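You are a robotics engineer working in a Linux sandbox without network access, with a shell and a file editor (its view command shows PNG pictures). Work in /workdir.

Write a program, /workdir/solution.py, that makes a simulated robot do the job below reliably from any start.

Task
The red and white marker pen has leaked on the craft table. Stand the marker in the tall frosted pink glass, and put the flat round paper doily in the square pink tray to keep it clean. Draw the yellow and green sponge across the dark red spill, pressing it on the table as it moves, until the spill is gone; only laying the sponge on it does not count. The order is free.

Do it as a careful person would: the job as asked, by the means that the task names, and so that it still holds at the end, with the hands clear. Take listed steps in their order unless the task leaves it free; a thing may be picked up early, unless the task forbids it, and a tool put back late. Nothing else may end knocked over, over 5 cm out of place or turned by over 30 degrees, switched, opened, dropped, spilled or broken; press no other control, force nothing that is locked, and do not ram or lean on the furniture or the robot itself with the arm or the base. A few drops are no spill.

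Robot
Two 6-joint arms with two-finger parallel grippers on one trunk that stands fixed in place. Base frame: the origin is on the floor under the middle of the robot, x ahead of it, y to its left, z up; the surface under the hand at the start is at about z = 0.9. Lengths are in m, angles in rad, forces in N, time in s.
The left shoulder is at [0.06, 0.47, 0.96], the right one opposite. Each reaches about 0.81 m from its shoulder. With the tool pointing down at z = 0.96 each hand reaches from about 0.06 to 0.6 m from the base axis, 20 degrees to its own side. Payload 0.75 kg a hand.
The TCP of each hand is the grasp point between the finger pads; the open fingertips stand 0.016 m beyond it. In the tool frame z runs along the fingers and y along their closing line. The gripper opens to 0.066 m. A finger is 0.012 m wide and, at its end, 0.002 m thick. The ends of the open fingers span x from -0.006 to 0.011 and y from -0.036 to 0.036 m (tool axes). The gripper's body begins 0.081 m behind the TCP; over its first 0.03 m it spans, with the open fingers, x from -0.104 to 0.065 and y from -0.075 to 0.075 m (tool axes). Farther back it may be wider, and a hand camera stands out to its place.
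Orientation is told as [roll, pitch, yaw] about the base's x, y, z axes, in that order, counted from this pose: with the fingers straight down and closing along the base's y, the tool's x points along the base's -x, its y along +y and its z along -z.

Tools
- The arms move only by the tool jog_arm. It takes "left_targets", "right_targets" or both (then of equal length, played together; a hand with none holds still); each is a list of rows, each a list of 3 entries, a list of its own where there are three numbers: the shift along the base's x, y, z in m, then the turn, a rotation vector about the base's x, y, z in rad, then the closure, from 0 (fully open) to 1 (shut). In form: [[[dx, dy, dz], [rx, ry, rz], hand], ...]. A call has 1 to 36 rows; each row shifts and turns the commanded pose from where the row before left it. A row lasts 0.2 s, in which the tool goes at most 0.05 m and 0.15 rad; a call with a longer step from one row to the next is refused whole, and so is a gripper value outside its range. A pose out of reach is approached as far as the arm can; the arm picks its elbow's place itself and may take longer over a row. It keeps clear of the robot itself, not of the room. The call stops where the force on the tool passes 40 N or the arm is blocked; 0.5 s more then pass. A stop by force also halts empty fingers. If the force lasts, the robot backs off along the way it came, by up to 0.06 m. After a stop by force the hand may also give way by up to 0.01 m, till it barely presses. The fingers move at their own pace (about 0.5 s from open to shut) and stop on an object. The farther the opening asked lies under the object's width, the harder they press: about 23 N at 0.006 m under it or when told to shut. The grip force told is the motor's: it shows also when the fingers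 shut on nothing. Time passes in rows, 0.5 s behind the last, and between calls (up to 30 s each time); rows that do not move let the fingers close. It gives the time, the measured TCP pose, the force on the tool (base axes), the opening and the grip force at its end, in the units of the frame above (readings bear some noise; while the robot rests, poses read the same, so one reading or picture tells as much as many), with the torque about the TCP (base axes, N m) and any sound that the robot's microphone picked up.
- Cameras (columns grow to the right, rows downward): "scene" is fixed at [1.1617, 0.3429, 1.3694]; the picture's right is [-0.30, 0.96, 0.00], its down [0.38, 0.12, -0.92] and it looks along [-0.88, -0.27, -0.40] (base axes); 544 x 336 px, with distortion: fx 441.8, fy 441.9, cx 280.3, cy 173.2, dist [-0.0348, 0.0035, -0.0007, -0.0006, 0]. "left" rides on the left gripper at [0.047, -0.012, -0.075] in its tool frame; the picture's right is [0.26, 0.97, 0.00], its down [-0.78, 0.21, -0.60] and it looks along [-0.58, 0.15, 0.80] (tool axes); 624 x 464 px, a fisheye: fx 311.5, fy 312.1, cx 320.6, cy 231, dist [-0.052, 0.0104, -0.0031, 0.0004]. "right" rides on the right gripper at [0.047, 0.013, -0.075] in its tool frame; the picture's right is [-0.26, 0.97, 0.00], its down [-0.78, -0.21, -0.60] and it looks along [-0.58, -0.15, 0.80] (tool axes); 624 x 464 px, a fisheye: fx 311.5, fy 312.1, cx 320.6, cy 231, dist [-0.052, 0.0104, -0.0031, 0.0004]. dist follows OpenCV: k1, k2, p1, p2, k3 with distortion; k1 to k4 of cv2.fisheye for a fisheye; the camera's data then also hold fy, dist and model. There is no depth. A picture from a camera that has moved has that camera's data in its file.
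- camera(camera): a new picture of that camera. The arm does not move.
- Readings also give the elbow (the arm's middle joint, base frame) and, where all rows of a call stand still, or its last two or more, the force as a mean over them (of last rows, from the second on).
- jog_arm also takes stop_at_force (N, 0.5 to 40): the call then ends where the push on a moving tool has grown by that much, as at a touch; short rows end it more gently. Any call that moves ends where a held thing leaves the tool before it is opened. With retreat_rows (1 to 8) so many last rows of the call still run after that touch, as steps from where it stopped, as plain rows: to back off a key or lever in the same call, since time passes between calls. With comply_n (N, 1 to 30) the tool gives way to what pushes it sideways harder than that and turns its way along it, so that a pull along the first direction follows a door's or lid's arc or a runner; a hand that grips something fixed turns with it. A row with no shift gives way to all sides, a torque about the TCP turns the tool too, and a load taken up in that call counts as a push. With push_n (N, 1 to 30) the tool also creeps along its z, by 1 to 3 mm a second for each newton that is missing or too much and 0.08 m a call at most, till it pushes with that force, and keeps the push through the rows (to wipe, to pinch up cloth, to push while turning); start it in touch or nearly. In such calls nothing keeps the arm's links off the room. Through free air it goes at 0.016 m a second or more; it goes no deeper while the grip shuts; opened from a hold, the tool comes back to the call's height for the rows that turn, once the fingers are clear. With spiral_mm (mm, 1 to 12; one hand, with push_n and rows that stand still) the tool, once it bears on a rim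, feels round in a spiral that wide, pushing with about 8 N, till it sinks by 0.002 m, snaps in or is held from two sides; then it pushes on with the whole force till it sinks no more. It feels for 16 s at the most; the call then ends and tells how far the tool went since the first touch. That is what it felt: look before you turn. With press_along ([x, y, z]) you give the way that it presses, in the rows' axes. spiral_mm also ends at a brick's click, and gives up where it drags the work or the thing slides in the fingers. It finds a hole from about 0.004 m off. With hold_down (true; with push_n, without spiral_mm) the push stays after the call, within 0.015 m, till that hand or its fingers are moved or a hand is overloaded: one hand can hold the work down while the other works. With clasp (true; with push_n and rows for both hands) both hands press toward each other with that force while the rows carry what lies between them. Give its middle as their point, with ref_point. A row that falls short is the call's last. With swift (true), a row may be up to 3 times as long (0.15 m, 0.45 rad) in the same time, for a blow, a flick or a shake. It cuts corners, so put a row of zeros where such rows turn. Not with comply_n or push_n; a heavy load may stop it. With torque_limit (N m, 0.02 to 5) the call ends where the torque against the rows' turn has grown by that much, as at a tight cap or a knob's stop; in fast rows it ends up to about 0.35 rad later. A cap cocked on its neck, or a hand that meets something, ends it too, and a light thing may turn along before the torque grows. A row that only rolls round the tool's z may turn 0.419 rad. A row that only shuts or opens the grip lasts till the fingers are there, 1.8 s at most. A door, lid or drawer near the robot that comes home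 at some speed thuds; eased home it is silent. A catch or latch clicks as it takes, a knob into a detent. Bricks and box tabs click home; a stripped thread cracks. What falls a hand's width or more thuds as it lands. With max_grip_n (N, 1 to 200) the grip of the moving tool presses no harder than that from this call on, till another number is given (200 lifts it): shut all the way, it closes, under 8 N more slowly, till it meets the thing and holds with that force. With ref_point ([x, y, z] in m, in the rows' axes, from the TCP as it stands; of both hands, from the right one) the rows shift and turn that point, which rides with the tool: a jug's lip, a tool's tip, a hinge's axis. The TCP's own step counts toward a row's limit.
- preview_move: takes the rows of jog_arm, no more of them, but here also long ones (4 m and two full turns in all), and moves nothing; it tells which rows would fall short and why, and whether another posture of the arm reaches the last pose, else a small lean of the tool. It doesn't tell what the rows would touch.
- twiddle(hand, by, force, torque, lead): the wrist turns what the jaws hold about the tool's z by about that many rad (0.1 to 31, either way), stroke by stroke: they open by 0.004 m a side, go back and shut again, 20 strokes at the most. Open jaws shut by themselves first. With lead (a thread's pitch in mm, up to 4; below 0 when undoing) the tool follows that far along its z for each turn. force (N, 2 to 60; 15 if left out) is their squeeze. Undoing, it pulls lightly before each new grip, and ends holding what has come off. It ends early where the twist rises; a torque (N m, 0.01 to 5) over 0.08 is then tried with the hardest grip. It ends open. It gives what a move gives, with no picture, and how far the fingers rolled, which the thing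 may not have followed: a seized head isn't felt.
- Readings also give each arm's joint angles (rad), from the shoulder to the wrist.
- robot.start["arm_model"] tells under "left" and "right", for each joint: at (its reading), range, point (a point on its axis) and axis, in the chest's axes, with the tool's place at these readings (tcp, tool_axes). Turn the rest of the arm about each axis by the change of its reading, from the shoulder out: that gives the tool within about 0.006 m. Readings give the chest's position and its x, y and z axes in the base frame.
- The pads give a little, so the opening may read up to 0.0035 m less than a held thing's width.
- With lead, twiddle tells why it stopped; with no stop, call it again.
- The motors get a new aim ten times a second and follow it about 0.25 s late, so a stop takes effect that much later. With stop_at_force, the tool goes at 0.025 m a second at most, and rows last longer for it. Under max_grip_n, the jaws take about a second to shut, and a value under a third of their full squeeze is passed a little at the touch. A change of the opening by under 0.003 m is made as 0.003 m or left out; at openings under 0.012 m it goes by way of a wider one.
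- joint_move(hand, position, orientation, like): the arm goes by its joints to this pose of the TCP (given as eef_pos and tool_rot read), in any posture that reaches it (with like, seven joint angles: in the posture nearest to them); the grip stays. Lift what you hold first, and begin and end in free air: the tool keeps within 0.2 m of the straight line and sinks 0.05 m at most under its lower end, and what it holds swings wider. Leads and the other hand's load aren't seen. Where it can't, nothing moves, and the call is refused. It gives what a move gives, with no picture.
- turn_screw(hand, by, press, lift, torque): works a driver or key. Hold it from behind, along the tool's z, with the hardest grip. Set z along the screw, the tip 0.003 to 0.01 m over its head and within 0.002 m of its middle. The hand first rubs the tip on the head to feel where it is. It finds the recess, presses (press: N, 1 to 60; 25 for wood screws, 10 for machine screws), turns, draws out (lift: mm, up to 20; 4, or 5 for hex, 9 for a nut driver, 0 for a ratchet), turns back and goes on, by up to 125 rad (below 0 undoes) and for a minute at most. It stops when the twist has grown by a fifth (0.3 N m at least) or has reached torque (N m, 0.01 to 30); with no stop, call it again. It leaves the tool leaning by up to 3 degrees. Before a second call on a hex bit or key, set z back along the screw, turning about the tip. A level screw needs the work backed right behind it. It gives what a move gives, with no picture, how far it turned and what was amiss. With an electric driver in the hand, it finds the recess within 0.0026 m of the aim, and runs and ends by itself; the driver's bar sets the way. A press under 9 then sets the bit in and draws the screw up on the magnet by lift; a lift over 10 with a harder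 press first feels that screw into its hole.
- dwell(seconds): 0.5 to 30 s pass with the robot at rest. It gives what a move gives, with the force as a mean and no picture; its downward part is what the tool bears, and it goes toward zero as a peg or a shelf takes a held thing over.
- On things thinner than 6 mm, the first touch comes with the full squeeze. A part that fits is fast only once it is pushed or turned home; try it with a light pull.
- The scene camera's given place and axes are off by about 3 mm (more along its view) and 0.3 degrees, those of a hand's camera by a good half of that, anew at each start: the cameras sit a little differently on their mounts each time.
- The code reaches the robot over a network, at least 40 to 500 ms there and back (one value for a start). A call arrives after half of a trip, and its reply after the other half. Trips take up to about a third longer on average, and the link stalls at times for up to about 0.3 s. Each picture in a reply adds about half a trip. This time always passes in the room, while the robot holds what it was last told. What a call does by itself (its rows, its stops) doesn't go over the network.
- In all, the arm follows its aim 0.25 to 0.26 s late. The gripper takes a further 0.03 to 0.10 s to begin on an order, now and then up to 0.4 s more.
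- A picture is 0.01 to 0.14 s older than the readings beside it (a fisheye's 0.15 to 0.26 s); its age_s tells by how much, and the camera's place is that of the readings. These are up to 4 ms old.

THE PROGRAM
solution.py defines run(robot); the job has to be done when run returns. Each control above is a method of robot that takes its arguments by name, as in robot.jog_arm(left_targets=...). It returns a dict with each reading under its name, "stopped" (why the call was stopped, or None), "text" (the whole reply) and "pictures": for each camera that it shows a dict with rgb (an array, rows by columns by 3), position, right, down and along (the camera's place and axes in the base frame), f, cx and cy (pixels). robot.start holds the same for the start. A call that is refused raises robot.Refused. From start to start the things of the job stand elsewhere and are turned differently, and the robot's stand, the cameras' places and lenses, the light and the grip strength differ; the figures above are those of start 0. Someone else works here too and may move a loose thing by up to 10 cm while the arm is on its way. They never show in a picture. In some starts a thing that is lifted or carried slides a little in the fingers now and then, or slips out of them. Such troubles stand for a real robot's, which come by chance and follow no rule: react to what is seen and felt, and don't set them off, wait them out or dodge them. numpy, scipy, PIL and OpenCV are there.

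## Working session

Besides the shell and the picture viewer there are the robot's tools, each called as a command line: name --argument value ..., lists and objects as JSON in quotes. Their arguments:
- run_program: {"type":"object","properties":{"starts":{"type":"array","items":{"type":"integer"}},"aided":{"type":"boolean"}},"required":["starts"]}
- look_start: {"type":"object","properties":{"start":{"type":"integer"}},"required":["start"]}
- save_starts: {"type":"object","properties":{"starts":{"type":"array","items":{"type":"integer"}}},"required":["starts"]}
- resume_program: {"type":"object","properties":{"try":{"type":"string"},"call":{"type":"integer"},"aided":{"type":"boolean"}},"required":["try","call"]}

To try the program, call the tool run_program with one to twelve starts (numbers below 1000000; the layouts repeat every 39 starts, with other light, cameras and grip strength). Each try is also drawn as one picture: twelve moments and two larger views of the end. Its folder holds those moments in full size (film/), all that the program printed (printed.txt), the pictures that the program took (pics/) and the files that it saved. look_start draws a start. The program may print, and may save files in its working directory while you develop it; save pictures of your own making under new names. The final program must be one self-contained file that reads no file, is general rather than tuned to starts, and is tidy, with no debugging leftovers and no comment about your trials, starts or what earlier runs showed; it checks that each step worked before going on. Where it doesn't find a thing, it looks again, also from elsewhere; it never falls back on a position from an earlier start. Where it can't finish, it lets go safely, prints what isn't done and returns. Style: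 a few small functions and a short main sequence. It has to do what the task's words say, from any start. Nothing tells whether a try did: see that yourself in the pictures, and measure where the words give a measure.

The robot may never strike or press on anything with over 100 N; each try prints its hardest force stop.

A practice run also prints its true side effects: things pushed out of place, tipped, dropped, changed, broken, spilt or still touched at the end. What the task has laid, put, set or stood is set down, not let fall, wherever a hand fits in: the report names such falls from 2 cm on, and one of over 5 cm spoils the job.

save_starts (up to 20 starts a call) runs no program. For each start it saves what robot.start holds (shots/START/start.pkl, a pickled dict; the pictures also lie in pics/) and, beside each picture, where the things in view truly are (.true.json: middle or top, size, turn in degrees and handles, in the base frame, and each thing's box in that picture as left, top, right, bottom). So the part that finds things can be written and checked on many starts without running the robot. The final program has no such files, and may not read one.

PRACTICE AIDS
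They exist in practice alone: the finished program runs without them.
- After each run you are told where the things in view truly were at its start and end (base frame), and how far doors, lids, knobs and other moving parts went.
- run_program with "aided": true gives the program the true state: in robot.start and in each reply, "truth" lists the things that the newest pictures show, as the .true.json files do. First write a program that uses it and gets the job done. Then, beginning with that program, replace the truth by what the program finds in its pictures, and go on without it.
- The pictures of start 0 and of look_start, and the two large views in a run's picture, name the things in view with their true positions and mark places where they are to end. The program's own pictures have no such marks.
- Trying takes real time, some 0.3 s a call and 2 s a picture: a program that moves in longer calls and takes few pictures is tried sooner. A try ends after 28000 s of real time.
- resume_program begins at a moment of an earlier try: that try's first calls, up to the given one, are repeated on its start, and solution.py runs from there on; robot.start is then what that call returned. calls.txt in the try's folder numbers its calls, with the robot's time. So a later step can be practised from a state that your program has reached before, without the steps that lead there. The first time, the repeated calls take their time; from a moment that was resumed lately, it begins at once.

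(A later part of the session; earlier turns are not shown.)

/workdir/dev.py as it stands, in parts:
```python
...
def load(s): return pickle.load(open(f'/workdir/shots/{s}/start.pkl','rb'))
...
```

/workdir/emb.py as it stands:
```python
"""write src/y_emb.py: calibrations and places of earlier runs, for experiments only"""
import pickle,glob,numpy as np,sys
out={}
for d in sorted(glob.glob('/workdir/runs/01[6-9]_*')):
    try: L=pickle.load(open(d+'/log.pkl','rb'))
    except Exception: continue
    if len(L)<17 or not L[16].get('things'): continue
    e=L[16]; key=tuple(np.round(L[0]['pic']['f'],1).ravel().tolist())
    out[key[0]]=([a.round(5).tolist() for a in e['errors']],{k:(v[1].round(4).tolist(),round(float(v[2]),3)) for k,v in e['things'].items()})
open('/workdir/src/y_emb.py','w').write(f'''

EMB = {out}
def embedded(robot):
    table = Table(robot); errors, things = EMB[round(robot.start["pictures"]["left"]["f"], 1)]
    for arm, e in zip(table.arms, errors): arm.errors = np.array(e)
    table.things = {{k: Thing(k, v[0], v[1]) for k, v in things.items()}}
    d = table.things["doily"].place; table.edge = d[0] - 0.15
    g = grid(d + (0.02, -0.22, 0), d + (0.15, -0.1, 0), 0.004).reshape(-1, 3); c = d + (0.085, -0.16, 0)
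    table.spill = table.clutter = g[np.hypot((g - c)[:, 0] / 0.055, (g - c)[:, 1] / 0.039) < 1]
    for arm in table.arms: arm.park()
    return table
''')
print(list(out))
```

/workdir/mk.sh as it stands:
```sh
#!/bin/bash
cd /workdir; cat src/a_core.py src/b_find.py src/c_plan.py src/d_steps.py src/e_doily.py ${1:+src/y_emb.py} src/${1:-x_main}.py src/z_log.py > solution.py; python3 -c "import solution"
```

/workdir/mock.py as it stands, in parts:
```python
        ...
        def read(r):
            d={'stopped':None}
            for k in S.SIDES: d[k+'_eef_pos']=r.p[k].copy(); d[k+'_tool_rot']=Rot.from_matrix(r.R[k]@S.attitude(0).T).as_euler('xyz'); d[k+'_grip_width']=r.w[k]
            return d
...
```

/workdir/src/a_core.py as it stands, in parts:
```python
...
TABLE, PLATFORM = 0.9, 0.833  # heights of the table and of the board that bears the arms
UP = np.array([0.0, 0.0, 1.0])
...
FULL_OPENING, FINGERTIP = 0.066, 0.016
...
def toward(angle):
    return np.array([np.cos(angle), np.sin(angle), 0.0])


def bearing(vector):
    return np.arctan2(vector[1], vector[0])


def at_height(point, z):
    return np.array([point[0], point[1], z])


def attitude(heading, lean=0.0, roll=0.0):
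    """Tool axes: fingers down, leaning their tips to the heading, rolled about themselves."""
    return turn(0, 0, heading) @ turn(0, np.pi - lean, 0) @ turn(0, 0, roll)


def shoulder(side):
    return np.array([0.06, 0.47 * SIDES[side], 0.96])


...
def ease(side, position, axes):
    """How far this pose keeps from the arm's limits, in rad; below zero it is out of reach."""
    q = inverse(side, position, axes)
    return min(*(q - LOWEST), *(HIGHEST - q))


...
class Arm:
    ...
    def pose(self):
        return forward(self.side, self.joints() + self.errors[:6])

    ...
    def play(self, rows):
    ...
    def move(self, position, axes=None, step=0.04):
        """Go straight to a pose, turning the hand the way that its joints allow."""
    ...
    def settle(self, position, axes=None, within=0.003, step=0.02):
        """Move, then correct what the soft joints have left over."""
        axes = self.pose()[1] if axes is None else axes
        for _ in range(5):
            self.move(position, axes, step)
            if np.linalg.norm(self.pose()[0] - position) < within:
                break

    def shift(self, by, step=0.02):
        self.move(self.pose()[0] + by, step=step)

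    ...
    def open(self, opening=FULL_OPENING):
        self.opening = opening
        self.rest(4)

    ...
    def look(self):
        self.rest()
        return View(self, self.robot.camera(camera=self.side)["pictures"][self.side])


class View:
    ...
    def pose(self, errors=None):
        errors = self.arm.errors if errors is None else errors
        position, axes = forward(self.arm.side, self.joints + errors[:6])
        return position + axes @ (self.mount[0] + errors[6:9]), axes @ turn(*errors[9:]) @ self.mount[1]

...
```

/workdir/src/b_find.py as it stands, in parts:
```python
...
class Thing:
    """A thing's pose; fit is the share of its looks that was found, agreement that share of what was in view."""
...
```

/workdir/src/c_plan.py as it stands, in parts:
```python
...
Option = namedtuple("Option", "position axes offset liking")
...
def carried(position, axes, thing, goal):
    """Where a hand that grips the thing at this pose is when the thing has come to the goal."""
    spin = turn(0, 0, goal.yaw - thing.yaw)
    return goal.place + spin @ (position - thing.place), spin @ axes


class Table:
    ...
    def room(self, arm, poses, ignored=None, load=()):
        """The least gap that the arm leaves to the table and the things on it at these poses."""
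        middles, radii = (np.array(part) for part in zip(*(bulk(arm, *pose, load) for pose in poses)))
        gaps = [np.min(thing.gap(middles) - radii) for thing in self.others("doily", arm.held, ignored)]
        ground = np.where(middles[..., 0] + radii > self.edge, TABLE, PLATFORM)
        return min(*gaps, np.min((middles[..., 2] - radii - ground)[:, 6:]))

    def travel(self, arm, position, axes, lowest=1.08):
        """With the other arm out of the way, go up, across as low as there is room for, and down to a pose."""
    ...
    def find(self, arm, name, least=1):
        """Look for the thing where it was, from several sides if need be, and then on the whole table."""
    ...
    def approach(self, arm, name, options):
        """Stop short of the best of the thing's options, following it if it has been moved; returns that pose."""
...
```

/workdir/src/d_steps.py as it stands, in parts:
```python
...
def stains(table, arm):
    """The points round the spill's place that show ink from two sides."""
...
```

```bash
cd /workdir; python3 - <<'E'
s=open('emb.py').read()
s=s.replace("e=L[16]; key=tuple(np.round(L[0]['pic']['f'],1).ravel().tolist())","e=L[16]; n=int(d.split('start')[1]); key=[tuple(pickle.load(open(f'/workdir/shots/{n}/start.pkl','rb'))['right_eef_pos'][:2])] if n<39 else None\n    if not key: continue")
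s=s.replace('EMB[round(robot.start["pictures"]["left"]["f"], 1)]','EMB[min(EMB, key=lambda k: np.hypot(*np.subtract(k, robot.start["right_eef_pos"][:2])))]')
s=s.replace("'/workdir/runs/01[6-9]_*'","'/workdir/runs/016_*'")
open('emb.py','w').write(s)
E
python3 emb.py
cat > src/x_e2.py <<'E'

def sp():
    t = TRUTH['sponge']; c = np.array(t['corners']); d = c[1] - c[0]; e = c[3] - c[0]
    if np.linalg.norm(e) > np.linalg.norm(d): d, e = e, d
    return np.array(t['centre']), np.degrees(bearing(d)), np.degrees(np.arcsin([d[2] / np.linalg.norm(d), e[2] / np.linalg.norm(e)]))
def safe(f, *a, **k):
    try: f(*a, **k)
    except Failed as e: print('(stop)', e)
def run(robot):
    table = embedded(robot); arm = table.right
    s = table.find(arm, "sponge")
    def presses(s):
        for end, askew, lean in itertools.product((0, 1), (0, -0.3, 0.3, -0.6, 0.6), (0, 0.15, 0.3, 0.45, 0.6)):
            axes = attitude(s.yaw + np.pi / 2 + end * np.pi + askew, lean)
            yield Option(s.place + 0.032 * UP - axes @ (0.011 if lean else 0.003, 0, FINGERTIP), axes, 0.05 * UP, -0.3 * abs(askew) - 0.3 * lean)
    position, axes = table.approach(arm, "sponge", presses)
    arm.open(0.036)
    def show(tag):
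        p, R = arm.pose(); tip = p + R @ (0.011, 0, FINGERTIP); c, yaw, tilt = sp()
        print(f"{tag:12s} tip {tip.round(4)} rel {(c - tip)[:2].round(3)} z {c[2]} yaw {yaw:.0f} tool {np.degrees(bearing(R[:,1])):.0f} tilt {tilt.round(0)} F {arm.reading['right_contact_force']}")
    arm.settle(position + 0.004 * UP, axes); show('above')
    for k in range(5):
        arm.play([(-0.003 * UP, np.zeros(3))] + [(np.zeros(3), np.zeros(3))] * 2); show(f'down {k}')
    way = table.spill.mean(axis=0) - s.place; way[2] = 0
    print('way', way, 'lean', axes[:, 2])
    a = toward(s.yaw); b = toward(s.yaw + np.pi / 2)
    for d in (0.05 * a, -0.05 * a, -0.05 * a, 0.05 * a, 0.05 * b, -0.05 * b, -0.04 * b, 0.04 * b):
        n = 5; safe(arm.play, [(d / n, np.zeros(3))] * n); show('drag ' + str(d[:2].round(2)))
    for w in (0.5, -0.5):
        safe(arm.play, [(np.zeros(3), w / 5 * UP)] * 5); show(f'turn {w}')
    arm.shift(0.07 * UP); show('up'); arm.look()
E
./mk.sh x_e2
```

```text
[(0.3433, -0.2397), (0.2936, -0.1987), (0.3707, -0.3802), (0.3457, -0.2762)]
```

run_program --starts '[0,7,22]' --aided true

```text
start 0: the program ran to its end; ended at 51 s after 33 calls; force stops 0; side effects: none; picture: runs/018_start0/film.png
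truly, at the start (base frame, m): marker pen middle [0.539, -0.223, 0.909], turned -1.0 degrees; pink tumbler top [0.32, -0.364, 0.909], turned -69.0 degrees; flat paper doily middle [0.43, 0.049, 0.9], its own corners [[0.479, 0.118, 0.9], [0.36, 0.098, 0.9], [0.38, -0.02, 0.9], [0.499, 0.0, 0.9]], 100% lying open; doily tray middle [0.484, 0.179, 0.911], turned 76.0 degrees; sponge middle [0.337, -0.153, 0.916]; frosted glass middle [0.32, -0.364, 0.958], turned -69.0 degrees; hanging ribbon middle [0.632, -0.457, 0.921], its own corners [[0.531, -0.392, 0.9], [0.554, -0.362, 0.9], [0.582, -0.497, 0.9], [0.546, -0.488, 0.9]], 54% lying open
truly, at the end (base frame, m): marker pen middle [0.539, -0.223, 0.909], turned -1.0 degrees; pink tumbler top [0.32, -0.364, 0.909], turned -69.0 degrees; flat paper doily middle [0.43, 0.049, 0.9], its own corners [[0.479, 0.118, 0.9], [0.36, 0.098, 0.9], [0.38, -0.02, 0.9], [0.499, 0.0, 0.9]], 100% lying open; doily tray middle [0.484, 0.179, 0.911], turned 76.0 degrees; sponge middle [0.344, -0.168, 0.916]; frosted glass middle [0.32, -0.364, 0.958], turned -69.0 degrees; hanging ribbon middle [0.632, -0.457, 0.921], its own corners [[0.531, -0.392, 0.9], [0.554, -0.362, 0.9], [0.582, -0.497, 0.9], [0.546, -0.488, 0.9]], 54% lying open
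above        tip [ 0.3341 -0.1639  0.935 ] rel [0.003 0.011] z 0.916 yaw 42 tool -140 tilt [9. 0.] F [-10.5, -12.3, -4.5]
down 0       tip [ 0.3345 -0.1635  0.9351] rel [0.003 0.01 ] z 0.916 yaw 42 tool -140 tilt [9. 0.] F [-3.9, -3.7, 2.5]
down 1       tip [ 0.3366 -0.1616  0.934 ] rel [0.    0.009] z 0.916 yaw 42 tool -140 tilt [9. 0.] F [1.8, 3.9, 6.1]
down 2       tip [ 0.3368 -0.1615  0.9315] rel [0.    0.008] z 0.916 yaw 42 tool -140 tilt [9. 0.] F [1.2, 1.7, 6.0]
down 3       tip [ 0.3369 -0.1615  0.9294] rel [0.    0.009] z 0.916 yaw 42 tool -140 tilt [9. 0.] F [3.3, 3.3, 8.7]
down 4       tip [ 0.3369 -0.1609  0.9281] rel [0.    0.008] z 0.916 yaw 42 tool -140 tilt [8. 0.] F [0.6, 1.9, 10.2]
way [0.1813 0.0428 0.    ] lean [-0.  0. -1.]
drag [0.04 0.03] tip [ 0.3698 -0.1303  0.9248] rel [-0.004  0.005] z 0.916 yaw 43 tool -140 tilt [11. -1.] F [-15.3, -14.8, 1.6]
drag [-0.04 -0.03] tip [ 0.3417 -0.1596  0.9239] rel [0.004 0.013] z 0.915 yaw 43 tool -140 tilt [-12.   1.] F [13.6, 15.0, 9.9]
drag [-0.04 -0.03] tip [ 0.3051 -0.1933  0.9249] rel [0.004 0.011] z 0.915 yaw 42 tool -140 tilt [-13.  -2.] F [12.9, 13.3, 10.1]
drag [0.04 0.03] tip [ 0.3341 -0.1642  0.9249] rel [-0.003  0.005] z 0.916 yaw 43 tool -140 tilt [10. -1.] F [-13.0, -13.5, 3.1]
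drag [-0.03  0.04] tip [ 0.3068 -0.1277  0.9274] rel [ 0.008 -0.006] z 0.926 yaw 40 tool -140 tilt [  1. -30.] F [-8.5, -12.2, 5.1]
drag [ 0.03 -0.04] tip [ 0.3321 -0.1556  0.9228] rel [0.001 0.002] z 0.915 yaw 43 tool -139 tilt [15.  4.] F [5.4, 14.2, 11.2]
drag [ 0.03 -0.03] tip [ 0.3567 -0.181   0.9235] rel [-0.002  0.006] z 0.916 yaw 43 tool -139 tilt [ -4. -14.] F [2.1, 12.7, 8.6]
drag [-0.03  0.03] tip [ 0.3406 -0.1657  0.9232] rel [ 0.008 -0.003] z 0.918 yaw 44 tool -140 tilt [-3.  7.] F [7.7, 2.7, 9.0]
turn 0.5     tip [ 0.3395 -0.1606  0.9259] rel [ 0.011 -0.003] z 0.918 yaw 62 tool -112 tilt [ 4. 14.] F [-9.7, -11.3, 1.9]
turn -0.5    tip [ 0.3402 -0.1627  0.9224] rel [ 0.009 -0.002] z 0.917 yaw 48 tool -139 tilt [-6.  6.] F [10.1, 7.4, 10.0]
up           tip [ 0.3374 -0.1652  0.9758] rel [ 0.007 -0.003] z 0.916 yaw 43 tool -140 tilt [ 9. 23.] F [-0.3, -0.8, -8.9]

start 7: the program ran to its end; ended at 47 s after 32 calls; force stops 0; side effects: none; picture: runs/018_start7/film.png
truly, at the start (base frame, m): marker pen middle [0.504, -0.275, 0.909], turned 93.0 degrees; pink tumbler top [0.36, -0.433, 0.909], turned 105.0 degrees; flat paper doily middle [0.38, 0.05, 0.9], its own corners [[0.429, 0.119, 0.9], [0.31, 0.099, 0.9], [0.331, -0.02, 0.9], [0.45, 0.001, 0.9]], 100% lying open; doily tray middle [0.438, 0.305, 0.911], turned -45.0 degrees; sponge middle [0.348, -0.174, 0.916]; frosted glass middle [0.36, -0.433, 0.958], turned 105.0 degrees; hanging ribbon middle [0.582, -0.457, 0.921], its own corners [[0.48, -0.392, 0.9], [0.504, -0.362, 0.9], [0.532, -0.497, 0.9], [0.495, -0.488, 0.9]], 54% lying open
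truly, at the end (base frame, m): marker pen middle [0.504, -0.275, 0.909], turned 93.0 degrees; pink tumbler top [0.36, -0.433, 0.909], turned 105.0 degrees; flat paper doily middle [0.38, 0.05, 0.9], its own corners [[0.429, 0.119, 0.9], [0.31, 0.099, 0.9], [0.331, -0.02, 0.9], [0.45, 0.001, 0.9]], 100% lying open; doily tray middle [0.438, 0.305, 0.911], turned -45.0 degrees; sponge middle [0.347, -0.173, 0.916]; frosted glass middle [0.36, -0.433, 0.958], turned 105.0 degrees; hanging ribbon middle [0.582, -0.457, 0.921], its own corners [[0.48, -0.392, 0.9], [0.504, -0.362, 0.9], [0.532, -0.497, 0.9], [0.495, -0.488, 0.9]], 54% lying open
above        tip [ 0.3465 -0.1744  0.9357] rel [0.002 0.   ] z 0.916 yaw 94 tool 94 tilt [0. 0.] F [-0.1, 1.4, 5.7]
down 0       tip [ 0.3463 -0.175   0.9322] rel [0.002 0.001] z 0.916 yaw 94 tool 94 tilt [0. 0.] F [3.0, 2.9, 7.5]
down 1       tip [ 0.3463 -0.1748  0.9302] rel [0.002 0.001] z 0.916 yaw 94 tool 94 tilt [0. 0.] F [3.5, 4.4, 8.2]
down 2       tip [ 0.3466 -0.1746  0.9292] rel [0.001 0.001] z 0.916 yaw 94 tool 94 tilt [0. 0.] F [2.4, 3.3, 10.3]
down 3       tip [ 0.3469 -0.1748  0.9269] rel [0.001 0.001] z 0.916 yaw 94 tool 94 tilt [0. 0.] F [3.3, 3.3, 12.5]
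down 4       tip [ 0.3471 -0.1745  0.9251] rel [0.001 0.   ] z 0.915 yaw 94 tool 94 tilt [0. 0.] F [2.4, 2.2, 12.1]
way [0.1144 0.0661 0.    ] lean [ 0.  0. -1.]
drag [ 0.   -0.05] tip [ 0.3486 -0.216   0.9208] rel [0.    0.011] z 0.915 yaw 94 tool 94 tilt [2. 2.] F [11.2, 17.2, 13.8]
drag [-0.    0.05] tip [ 0.3483 -0.1828  0.9216] rel [ 0.001 -0.007] z 0.915 yaw 93 tool 93 tilt [11. -2.] F [-11.1, -16.4, 4.8]
drag [-0.    0.05] tip [ 0.3442 -0.1327  0.9216] rel [ 0.003 -0.008] z 0.915 yaw 93 tool 93 tilt [11.  0.] F [-10.8, -18.5, 5.3]
drag [ 0.   -0.05] tip [ 0.343  -0.1648  0.9196] rel [0.002 0.006] z 0.915 yaw 94 tool 94 tilt [-6.  4.] F [11.7, 18.9, 13.1]
drag [0.05 0.  ] tip [ 0.3924 -0.1674  0.9241] rel [-0.014  0.001] z 0.924 yaw 91 tool 93 tilt [  1. -33.] F [-13.2, -8.6, 6.6]
drag [-0.05 -0.  ] tip [ 0.3515 -0.1721  0.9212] rel [0.001 0.004] z 0.915 yaw 98 tool 93 tilt [-13. -19.] F [17.7, 14.1, 13.0]
drag [-0.04 -0.  ] tip [ 0.3124 -0.1781  0.9225] rel [0.015 0.005] z 0.921 yaw 99 tool 94 tilt [ 6. 33.] F [13.1, 10.7, 15.2]
drag [0.04 0.  ] tip [ 0.3424 -0.1732  0.923 ] rel [0.006 0.003] z 0.915 yaw 99 tool 94 tilt [2. 0.] F [-13.6, -9.2, 4.9]
turn 0.5     tip [ 0.3459 -0.1795  0.9234] rel [0.001 0.007] z 0.915 yaw 109 tool 121 tilt [-1. 19.] F [-9.0, -7.1, 6.7]
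turn -0.5    tip [ 0.3451 -0.1729  0.921 ] rel [0.003 0.002] z 0.915 yaw 105 tool 95 tilt [2. 0.] F [5.7, 6.6, 13.1]
up           tip [ 0.3443 -0.1768  0.97  ] rel [0.003 0.004] z 0.916 yaw 102 tool 94 tilt [0. 0.] F [-2.2, -0.3, -9.0]

start 22: the program ran to its end; ended at 50 s after 32 calls; force stops 0; side effects: none; picture: runs/018_start22/film.png
truly, at the start (base frame, m): marker pen middle [0.5, -0.227, 0.909], turned 42.0 degrees; pink tumbler top [0.39, -0.337, 0.909], turned -123.0 degrees; flat paper doily middle [0.43, 0.05, 0.9], its own corners [[0.479, 0.119, 0.9], [0.36, 0.099, 0.9], [0.381, -0.02, 0.9], [0.5, 0.001, 0.9]], 100% lying open; doily tray middle [0.395, 0.335, 0.911], turned -8.0 degrees; sponge middle [0.303, -0.229, 0.916]; frosted glass middle [0.39, -0.337, 0.958], turned -123.0 degrees
truly, at the end (base frame, m): marker pen middle [0.5, -0.227, 0.909], turned 42.0 degrees; pink tumbler top [0.39, -0.337, 0.909], turned -123.0 degrees; flat paper doily middle [0.43, 0.05, 0.9], its own corners [[0.479, 0.119, 0.9], [0.36, 0.099, 0.9], [0.381, -0.02, 0.9], [0.5, 0.001, 0.9]], 100% lying open; doily tray middle [0.395, 0.335, 0.911], turned -8.0 degrees; sponge middle [0.28, -0.234, 0.916]; frosted glass middle [0.39, -0.337, 0.958], turned -123.0 degrees; hanging ribbon middle [0.632, -0.457, 0.921], its own corners [[0.53, -0.392, 0.9], [0.554, -0.362, 0.9], [0.582, -0.497, 0.9], [0.545, -0.488, 0.9]], 54% lying open
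above        tip [ 0.3084 -0.2276  0.9348] rel [-0.005 -0.001] z 0.916 yaw 89 tool -93 tilt [ -8. -23.] F [0.8, 0.2, 4.9]
down 0       tip [ 0.3081 -0.2278  0.9319] rel [-0.005 -0.001] z 0.916 yaw 89 tool -93 tilt [0. 0.] F [2.1, 2.3, 7.3]
down 1       tip [ 0.3087 -0.2274  0.9303] rel [-0.006 -0.002] z 0.916 yaw 89 tool -93 tilt [0. 0.] F [2.9, 1.5, 9.1]
down 2       tip [ 0.3087 -0.2273  0.9281] rel [-0.006 -0.002] z 0.916 yaw 89 tool -93 tilt [0. 0.] F [2.7, 1.1, 11.3]
down 3       tip [ 0.3087 -0.2272  0.9261] rel [-0.006 -0.002] z 0.916 yaw 89 tool -93 tilt [-1. -1.] F [2.3, 2.4, 11.7]
down 4       tip [ 0.3087 -0.2273  0.924 ] rel [-0.006 -0.002] z 0.915 yaw 89 tool -93 tilt [0. 0.] F [3.8, 2.2, 13.6]
way [0.2156 0.1192 0.    ] lean [-0.  0. -1.]
drag [0.   0.05] tip [ 0.3112 -0.1864  0.9211] rel [-0.006 -0.011] z 0.915 yaw 88 tool -93 tilt [2. 0.] F [-8.0, -16.1, 6.4]
drag [-0.   -0.05] tip [ 0.307  -0.2193  0.921 ] rel [-0.004  0.006] z 0.915 yaw 89 tool -92 tilt [-9.  2.] F [8.6, 17.1, 12.6]
drag [-0.   -0.05] tip [ 0.3069 -0.2687  0.9214] rel [-0.005  0.011] z 0.915 yaw 88 tool -92 tilt [ 2. -1.] F [9.8, 14.9, 12.4]
drag [0.   0.05] tip [ 0.3075 -0.2355  0.9205] rel [-0.005 -0.006] z 0.915 yaw 88 tool -93 tilt [11.  0.] F [-7.9, -15.3, 6.4]
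drag [-0.05  0.  ] tip [ 0.2567 -0.228   0.9164] rel [ 0.011 -0.005] z 0.913 yaw 86 tool -93 tilt [  1. -40.] F [5.2, 6.9, 7.8]
drag [ 0.05 -0.  ] tip [ 0.3009 -0.228   0.9211] rel [-0.012 -0.003] z 0.916 yaw 91 tool -93 tilt [-2. 11.] F [-14.5, -10.4, 6.5]
drag [ 0.04 -0.  ] tip [ 0.3449 -0.2301  0.9199] rel [-0.03  -0.001] z 0.929 yaw 90 tool -93 tilt [  1. -38.] F [-8.7, -8.7, 2.1]
drag [-0.04  0.  ] tip [ 0.3117 -0.2291  0.9187] rel [-0.028 -0.002] z 0.916 yaw 92 tool -93 tilt [-1. -5.] F [13.0, 8.1, 13.7]
turn 0.5     tip [ 0.3093 -0.2221  0.9193] rel [-0.025 -0.01 ] z 0.916 yaw 101 tool -65 tilt [-7.  1.] F [9.4, 8.8, 9.9]
turn -0.5    tip [ 0.3099 -0.2294  0.9194] rel [-0.027 -0.003] z 0.915 yaw 96 tool -93 tilt [ 0. -3.] F [3.0, 0.2, 9.6]
up           tip [ 0.3053 -0.2302  0.9728] rel [-0.025 -0.004] z 0.916 yaw 94 tool -93 tilt [  0. -24.] F [-0.7, 0.5, -9.3]
```

```bash
cd /workdir; cat > src/x_e3.py <<'E'

def sp():
    t = TRUTH['sponge']; c = np.array(t['corners']); d = c[1] - c[0]; e = c[3] - c[0]
    if np.linalg.norm(e) > np.linalg.norm(d): d, e = e, d
    return np.array(t['centre']), np.degrees(bearing(d)) % 180
def steps(start, stations):
    poses = [start]
    for goal in stations:
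        last = poses[-1]; count = int(np.linalg.norm(goal.place - last.place) / 0.03) + 1
        poses += [Thing("sponge", last.place + (goal.place - last.place) * k / count, last.yaw + (goal.yaw - last.yaw) * k / count) for k in range(1, count + 1)]
    return poses
def presses(table, arm, sponge, stations):
    for diagonal, end, lean in itertools.product((-0.6, 0.6), (-1, 1), (0, 0.15, 0.3, 0.45, 0.6, 0.75)):
        axes = attitude(sponge.yaw + diagonal + end * np.pi / 2, lean)
        position = sponge.place + 0.026 * UP - axes @ (0.003 + 0.01 * lean, 0, FINGERTIP)
        poses = [carried(position, axes, sponge, goal) for goal in steps(sponge, stations)]
        slack = min(ease(arm.side, *pose) for pose in poses)
        if slack > 0 and table.room(arm, poses, "sponge") > 0.01:
            yield Option(position, axes, 0.05 * UP, 2 * min(slack, 0.25) - 0.3 * lean)
def drag(table, arm, stations):
    arm.open(0.05)
    position, axes = table.approach(arm, "sponge", lambda s: presses(table, arm, s, stations))
    sponge = table.things["sponge"]
    print('lean', axes[:, 2].round(2), 'sponge yaw', np.degrees(sponge.yaw).round())
    c0, y0 = sp()
    arm.settle(position + 0.012 * UP, axes, within=0.002)
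    arm.settle(position, axes, within=0.002, step=0.005)
    out = []
    for pose in steps(sponge, stations)[1:]:
        want = carried(position, axes, sponge, pose)
        arm.move(*want, step=0.012)
        c, yaw = sp(); p = arm.pose()[0]; r = 1000 * ((c - c0) - (p - position))
        out.append(f"({r[0]:.0f},{r[1]:.0f}|z{1000 * (p - position)[2]:.0f},{1000 * (c[2] - 0.916):.0f}|{(yaw - y0 + 90) % 180 - 90:.0f}|F{arm.reading['right_contact_force'][2]:.0f})")
    print(' '.join(out))
    arm.shift(0.06 * UP); arm.open()
    table.things["sponge"] = stations[-1]
    got = table.find(arm, "sponge"); print('off', (got.place - stations[-1].place).round(3), np.degrees(got.yaw - stations[-1].yaw).round())
def run(robot):
    table = embedded(robot); arm = table.right
    del table.things["marker"]
    ink = stains(table, arm); print('ink', len(ink))
    home = table.find(arm, "sponge")
    c = (ink.min(axis=0) + ink.max(axis=0)) / 2
    at = lambda x, y: Thing("sponge", c + (x, y, 0), home.yaw)
    drag(table, arm, [at(-0.04, -0.02)])
    drag(table, arm, [at(0.04, -0.02), at(0.04, 0.02), at(-0.04, 0.02), at(-0.04, -0.02)])
    drag(table, arm, [home])
    print('ink', len(stains(table, arm)))
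E
./mk.sh x_e3
```

```text
(no output)
```

run_program --starts '[0,7,22,5]' --aided true

```text
start 0: the program ran to its end; ended at 132 s after 88 calls; force stops 0; side effects: none; picture: runs/019_start0/film.png
truly, at the start (base frame, m): marker pen middle [0.539, -0.223, 0.909], turned -1.0 degrees; pink tumbler top [0.32, -0.364, 0.909], turned -69.0 degrees; flat paper doily middle [0.43, 0.049, 0.9], its own corners [[0.479, 0.118, 0.9], [0.36, 0.098, 0.9], [0.38, -0.02, 0.9], [0.499, 0.0, 0.9]], 100% lying open; doily tray middle [0.484, 0.179, 0.911], turned 76.0 degrees; sponge middle [0.337, -0.153, 0.916]; frosted glass middle [0.32, -0.364, 0.958], turned -69.0 degrees; hanging ribbon middle [0.632, -0.457, 0.921], its own corners [[0.531, -0.392, 0.9], [0.554, -0.362, 0.9], [0.582, -0.497, 0.9], [0.546, -0.488, 0.9]], 54% lying open
truly, at the end (base frame, m): marker pen middle [0.539, -0.223, 0.909], turned -1.0 degrees; pink tumbler top [0.32, -0.364, 0.909], turned -69.0 degrees; flat paper doily middle [0.43, 0.049, 0.9], its own corners [[0.479, 0.118, 0.9], [0.36, 0.098, 0.9], [0.38, -0.02, 0.9], [0.499, 0.0, 0.9]], 100% lying open; doily tray middle [0.484, 0.179, 0.911], turned 76.0 degrees; sponge middle [0.333, -0.156, 0.916]; frosted glass middle [0.32, -0.364, 0.958], turned -69.0 degrees; hanging ribbon middle [0.632, -0.457, 0.921], its own corners [[0.531, -0.392, 0.9], [0.554, -0.362, 0.9], [0.582, -0.497, 0.9], [0.546, -0.488, 0.9]], 54% lying open; pinched doily middle [0.762, 0.091, 0.917], its own corners [[0.734, 0.12, 0.951], [0.805, 0.122, 0.906], [0.815, 0.111, 0.913], [0.722, 0.121, 0.942]], 31% lying open
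ink 1497
lean [ 0. -0. -1.] sponge yaw 42.0
(-7,-2|z-2,-1|-1|F2) (-7,-2|z-2,-1|-1|F2) (-6,-2|z-1,0|-1|F0) (-6,-1|z-0,0|-1|F1) (-5,-1|z-1,0|-0|F1)
off [ 0.001 -0.005  0.   ] -0.0
lean [ 0.66 -0.16 -0.73] sponge yaw 42.0
(-7,-0|z-2,2|-0|F3) (-11,1|z-0,4|3|F1) (-26,2|z-1,10|4|F2) (-35,-5|z-3,7|4|F-1) (-46,-15|z-3,0|23|F-3) (-42,-15|z-12,0|23|F0) (-45,-14|z-4,0|20|F-2) (-37,-9|z1,0|5|F-0) (-38,1|z1,0|-5|F-1) (-43,14|z2,0|-19|F-1)
off [-0.043  0.016  0.   ] -20.0
lean [-0. -0. -1.] sponge yaw 24.0
(4,3|z-2,0|4|F9) (3,2|z-1,0|9|F9) (4,0|z-0,0|14|F8) (3,1|z1,0|19|F7)
off [-0.004 -0.003  0.   ] -2.0
ink 32

start 7: the program ran to its end; ended at 114 s after 84 calls; force stops 0; side effects: none; picture: runs/019_start7/film.png
truly, at the start (base frame, m): marker pen middle [0.504, -0.275, 0.909], turned 93.0 degrees; pink tumbler top [0.36, -0.433, 0.909], turned 105.0 degrees; flat paper doily middle [0.38, 0.05, 0.9], its own corners [[0.429, 0.119, 0.9], [0.31, 0.099, 0.9], [0.331, -0.02, 0.9], [0.45, 0.001, 0.9]], 100% lying open; doily tray middle [0.438, 0.305, 0.911], turned -45.0 degrees; sponge middle [0.348, -0.174, 0.916]; frosted glass middle [0.36, -0.433, 0.958], turned 105.0 degrees; hanging ribbon middle [0.582, -0.457, 0.921], its own corners [[0.48, -0.392, 0.9], [0.504, -0.362, 0.9], [0.532, -0.497, 0.9], [0.495, -0.488, 0.9]], 54% lying open
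truly, at the end (base frame, m): marker pen middle [0.504, -0.275, 0.909], turned 93.0 degrees; pink tumbler top [0.36, -0.433, 0.909], turned 105.0 degrees; flat paper doily middle [0.38, 0.05, 0.9], its own corners [[0.429, 0.119, 0.9], [0.31, 0.099, 0.9], [0.331, -0.02, 0.9], [0.45, 0.001, 0.9]], 100% lying open; doily tray middle [0.438, 0.305, 0.911], turned -45.0 degrees; sponge middle [0.348, -0.175, 0.916]; frosted glass middle [0.36, -0.433, 0.958], turned 105.0 degrees; hanging ribbon middle [0.582, -0.457, 0.921], its own corners [[0.48, -0.392, 0.9], [0.504, -0.362, 0.9], [0.532, -0.497, 0.9], [0.495, -0.488, 0.9]], 54% lying open; pinched doily middle [0.712, 0.091, 0.917], its own corners [[0.684, 0.119, 0.951], [0.755, 0.122, 0.906], [0.765, 0.111, 0.913], [0.672, 0.121, 0.942]], 31% lying open
ink 1443
lean [-0.  0. -1.] sponge yaw -84.0
(-7,-5|z-3,0|0|F3) (-11,-7|z-2,3|1|F1) (-14,-7|z-1,3|9|F1)
off [-0.01  -0.002  0.   ] 9.0
lean [ 0.29  0.32 -0.9 ] sponge yaw -76.0
(-7,-1|z-2,1|-1|F3) (-18,1|z-2,2|-14|F-0) (-16,0|z-2,1|-17|F0) (-17,-0|z-1,1|-20|F-0) (-16,-5|z-0,2|-24|F-0) (-12,-6|z-0,1|-26|F-1) (-8,-5|z-5,0|-31|F8) (-8,-2|z-3,1|-30|F6) (-9,-1|z-2,1|-30|F4) (-12,3|z-1,0|-28|F2) (-14,2|z0,0|-26|F1)
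off [-0.015 -0.002  0.   ] -17.0
lean [-0.  0. -1.] sponge yaw -102.0
(4,5|z-3,-1|4|F11) (7,7|z-3,-1|12|F8) (5,6|z-1,0|15|F7)
off [-0.    -0.001  0.   ] 0.0
ink 0

start 22: the program ran to its end; ended at 314 s after 214 calls; force stops 0; side effects: none; picture: runs/019_start22/film.png
truly, at the start (base frame, m): marker pen middle [0.5, -0.227, 0.909], turned 42.0 degrees; pink tumbler top [0.39, -0.337, 0.909], turned -123.0 degrees; flat paper doily middle [0.43, 0.05, 0.9], its own corners [[0.479, 0.119, 0.9], [0.36, 0.099, 0.9], [0.381, -0.02, 0.9], [0.5, 0.001, 0.9]], 100% lying open; doily tray middle [0.395, 0.335, 0.911], turned -8.0 degrees; sponge middle [0.303, -0.229, 0.916]; frosted glass middle [0.39, -0.337, 0.958], turned -123.0 degrees
truly, at the end (base frame, m): marker pen middle [0.56, -0.208, 0.909], turned 38.0 degrees; pink tumbler top [0.39, -0.337, 0.909], turned -123.0 degrees; flat paper doily middle [0.43, 0.05, 0.9], its own corners [[0.479, 0.119, 0.9], [0.36, 0.099, 0.9], [0.381, -0.02, 0.9], [0.5, 0.001, 0.9]], 100% lying open; doily tray middle [0.395, 0.335, 0.911], turned -8.0 degrees; sponge middle [0.297, -0.233, 0.916]; frosted glass middle [0.39, -0.337, 0.958], turned -123.0 degrees; hanging ribbon middle [0.632, -0.457, 0.921], its own corners [[0.53, -0.392, 0.9], [0.554, -0.362, 0.9], [0.582, -0.497, 0.9], [0.545, -0.488, 0.9]], 54% lying open; pinched doily middle [0.762, 0.091, 0.917], its own corners [[0.734, 0.119, 0.951], [0.805, 0.122, 0.906], [0.815, 0.111, 0.913], [0.722, 0.121, 0.942]], 31% lying open
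ink 1407
lean [ 0.12  0.08 -0.99] sponge yaw 90.0
(-8,-6|z-3,2|2|F5) (-25,-9|z-1,20|15|F3) (-80,-47|z-4,0|-3|F-4) (-105,-64|z-1,0|-3|F-4) (-130,-80|z-1,0|-3|F-4) (-154,-95|z-0,0|-3|F-5) (-180,-108|z-0,0|-3|F-4)
off [-0.179 -0.106  0.   ] -4.0
lean [ 0.37  0.22 -0.9 ] sponge yaw 86.0
(-9,-3|z-3,3|2|F5) (-27,-8|z-2,16|5|F3) (-82,-29|z-4,0|-7|F-2) (-109,-43|z-1,0|-7|F-3) (-134,-53|z-0,0|-7|F-2) (-160,-64|z-0,0|-7|F-2) (-186,-74|z-0,0|-7|F-3) (-209,-84|z-1,0|-7|F-2) (-238,-95|z-0,0|-7|F-4) (-263,-107|z-1,0|-7|F-4) (-265,-122|z0,0|-7|F-4) (-263,-147|z-2,0|-7|F-5) (-238,-147|z-19,0|-7|F1) (-210,-147|z2,0|-7|F1) (-183,-145|z1,0|-7|F1) (-180,-127|z2,0|-7|F-0) (-183,-106|z1,0|-7|F-0)
off [-0.185 -0.106  0.   ] -12.0
lean [-0.  0. -1.] sponge yaw 79.0
(-3,-2|z-3,-1|5|F6)
off [-0.005 -0.005  0.   ] -4.0
ink 1414

start 5: the program crashed; ended at 217 s after 153 calls; force stops 0; side effects: sponge tipped; picture: runs/019_start5/film.png
truly, at the start (base frame, m): marker pen middle [0.301, -0.206, 0.909], turned -174.0 degrees; pink tumbler top [0.318, -0.414, 0.909], turned -146.0 degrees; flat paper doily middle [0.38, 0.049, 0.9], its own corners [[0.429, 0.118, 0.9], [0.31, 0.098, 0.9], [0.331, -0.02, 0.9], [0.449, 0.0, 0.9]], 100% lying open; doily tray middle [0.391, 0.171, 0.911], turned 81.0 degrees; sponge middle [0.293, -0.051, 0.916]; frosted glass middle [0.318, -0.414, 0.958], turned -146.0 degrees; hanging ribbon middle [0.582, -0.457, 0.921], its own corners [[0.48, -0.392, 0.9], [0.504, -0.362, 0.9], [0.532, -0.497, 0.9], [0.495, -0.488, 0.9]], 54% lying open
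truly, at the end (base frame, m): marker pen middle [0.301, -0.206, 0.909], turned -174.0 degrees; pink tumbler top [0.318, -0.414, 0.909], turned -146.0 degrees; flat paper doily middle [0.38, 0.049, 0.9], its own corners [[0.429, 0.118, 0.9], [0.31, 0.098, 0.9], [0.331, -0.02, 0.9], [0.449, 0.0, 0.9]], 100% lying open; doily tray middle [0.391, 0.171, 0.911], turned 81.0 degrees; sponge middle [0.362, -0.109, 0.916]; hanging ribbon middle [0.582, -0.457, 0.921], its own corners [[0.48, -0.392, 0.9], [0.504, -0.362, 0.9], [0.532, -0.497, 0.9], [0.495, -0.488, 0.9]], 54% lying open; frosted glass middle [0.318, -0.414, 0.958], turned -146.0 degrees; doily wreath middle [0.706, -0.592, 0.958], turned 180.0 degrees
ink 1480
lean [-0. -0. -1.] sponge yaw 33.0
(-3,3|z2,0|-1|F1) (-5,4|z-0,0|-2|F6) (-7,5|z-1,0|-0|F1) (-5,6|z-0,0|-1|F2) (-6,5|z0,0|-1|F-0) (-5,5|z-0,0|-1|F0)
off [-0.003 -0.     0.   ] 0.0
lean [ 0.02  0.43 -0.9 ] sponge yaw 32.0
(-5,-1|z-1,0|-1|F3) (-7,-1|z-1,0|-2|F1) (-5,-1|z-0,0|-2|F0) (-4,-7|z-1,1|1|F3) (-2,-17|z2,11|-5|F0) (9,-19|z-7,4|6|F10) (10,-17|z-5,1|10|F6) (9,-16|z-2,0|11|F4) (5,-15|z-0,0|18|F3) (3,-14|z-0,0|19|F3)
off [-0.001 -0.023  0.   ] 17.0
lean [ 0. -0. -1.] sponge yaw 51.0
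(5,-5|z-2,2|-4|F12) (23,-18|z-2,11|-2|F9) (34,-26|z-6,14|0|F5) (45,-34|z-6,14|1|F3) (51,-42|z-4,12|3|F-9) (70,-56|z4,0|-4|F-8)
Traceback (most recent call last):
  File "solution.py", line 1106, in run
    def run(robot): _run(Spy(robot))
                    ~~~~^^^^^^^^^^^^
  File "solution.py", line 1061, in run
    drag(table, arm, [home])
    ~~~~^^^^^^^^^^^^^^^^^^^^
  File "solution.py", line 1051, in drag
    got = table.find(arm, "sponge"); print('off', (got.place - stations[-1].place).round(3), np.degrees(got.yaw - stations[-1].yaw).round())
  File "solution.py", line 561, in find
    raise Failed(f"the {name} was not found")
<run_path>.Failed: the sponge was not found
```

```bash
cd /workdir; cat > src/x_e4.py <<'E'

def sp():
    t = TRUTH['sponge']; c = np.array(t['corners']); d = c[1] - c[0]; e = c[3] - c[0]
    if np.linalg.norm(e) > np.linalg.norm(d): d, e = e, d
    return np.array(t['centre']), np.degrees(bearing(d)) % 180
def run(robot):
    table = embedded(robot); arm = table.right
    s = table.find(arm, "sponge"); bias = at_height(s.place - sp()[0], 0); mid = np.array([table.edge + 0.135, -0.15, 0.9])
    def trial(tag, cross, opening, back, z, side=0.0, slant=0.0, length=0.08):
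        c0, y0 = sp(); place = at_height(c0 + bias, TABLE); a = np.radians(y0) + cross * np.pi / 2
        if toward(a) @ (mid - place) < 0: a += np.pi
        sgn = np.sign(toward(a + np.pi / 2) @ (mid - place)); u = toward(a + slant * sgn)
        tips = place - back * toward(a) + side * toward(a + np.pi / 2) + z * UP
        radial = bearing(place - shoulder("right"))
        cands = [attitude(h, lean) for h in ((a, a + np.pi) if opening else (radial,)) for lean in (0, 0.15, 0.3, 0.45)]
        pos = lambda axes: tips - axes @ (0.003, 0, FINGERTIP)
        axes = max(cands, key=lambda R: min(0.15, ease("right", pos(R), R), ease("right", pos(R) + length * u, R)) + 0.01 * -R[2, 2])
        p = pos(axes); arm.open(opening)
        arm.move(at_height(p, 0.99), axes); arm.settle(at_height(p, 0.956), axes, within=0.002); arm.settle(p, axes, within=0.002, step=0.008)
        zs = []
        for k in range(1, 5):
            arm.move(p + u * length * k / 4, axes, step=0.012); zs.append(round(1000 * (sp()[0][2] - 0.916)))
        q = arm.pose()[0]; arm.shift(0.06 * UP); c, yaw = sp(); r = 1000 * ((c - c0) - (q - p))
        print(f"{tag} op {opening} back {back} z {z} side {side} slant {slant} lean {axes[:2, 2] @ u[:2]:.2f}: rise {zs} slip {r @ u:.0f},{r @ np.cross(UP, u):.0f} yaw {(yaw - y0 + 90) % 180 - 90:.0f} zend {c[2]}")
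        return c[2] < 0.92
    table.travel(arm, at_height(s.place, 1.02), attitude(0.5))
    for cfg in [("push X", 1, 0.05, 0.04, 0.008, 0, 0, 0.09), ("push X", 1, 0.05, 0.04, 0.008, 0.006, 0.4, 0.09), ("push L", 0, 0.04, 0.055, 0.008, 0, 0, 0.09), ("push L", 0, 0.04, 0.055, 0.008, 0.005, 0.3, 0.09),
                ("press L", 0, 0, 0.02, 0.026), ("press L", 0, 0, 0.02, 0.026, 0.007), ("press L", 0, 0, 0.02, 0.026, 0, 0.4), ("press L", 0, 0, 0.028, 0.026), ("press L", 0, 0, 0.02, 0.021), ("press L", 0, 0, 0.01, 0.026),
                ("press L", 0, 0.03, 0.02, 0.026), ("press L", 0, 0.03, 0.02, 0.026, 0.006, 0.4), ("press L", 0, 0.03, 0.02, 0.026, -0.006, 0.4), ("press L", 0, 0.03, 0.02, 0.021),
                ("press X", 1, 0.04, 0.028, 0.026), ("press X", 1, 0.04, 0.022, 0.026), ("press X", 1, 0.04, 0.022, 0.02), ("press X", 1, 0.04, 0.016, 0.026), ("press X", 1, 0.04, 0.016, 0.02), ("press X", 1, 0.04, 0.01, 0.026)]:
        try:
            if not trial(*cfg): break
        except Failed as e: print(cfg, e); arm.shift(0.06 * UP)
E
./mk.sh x_e4
```

```text
(no output)
```

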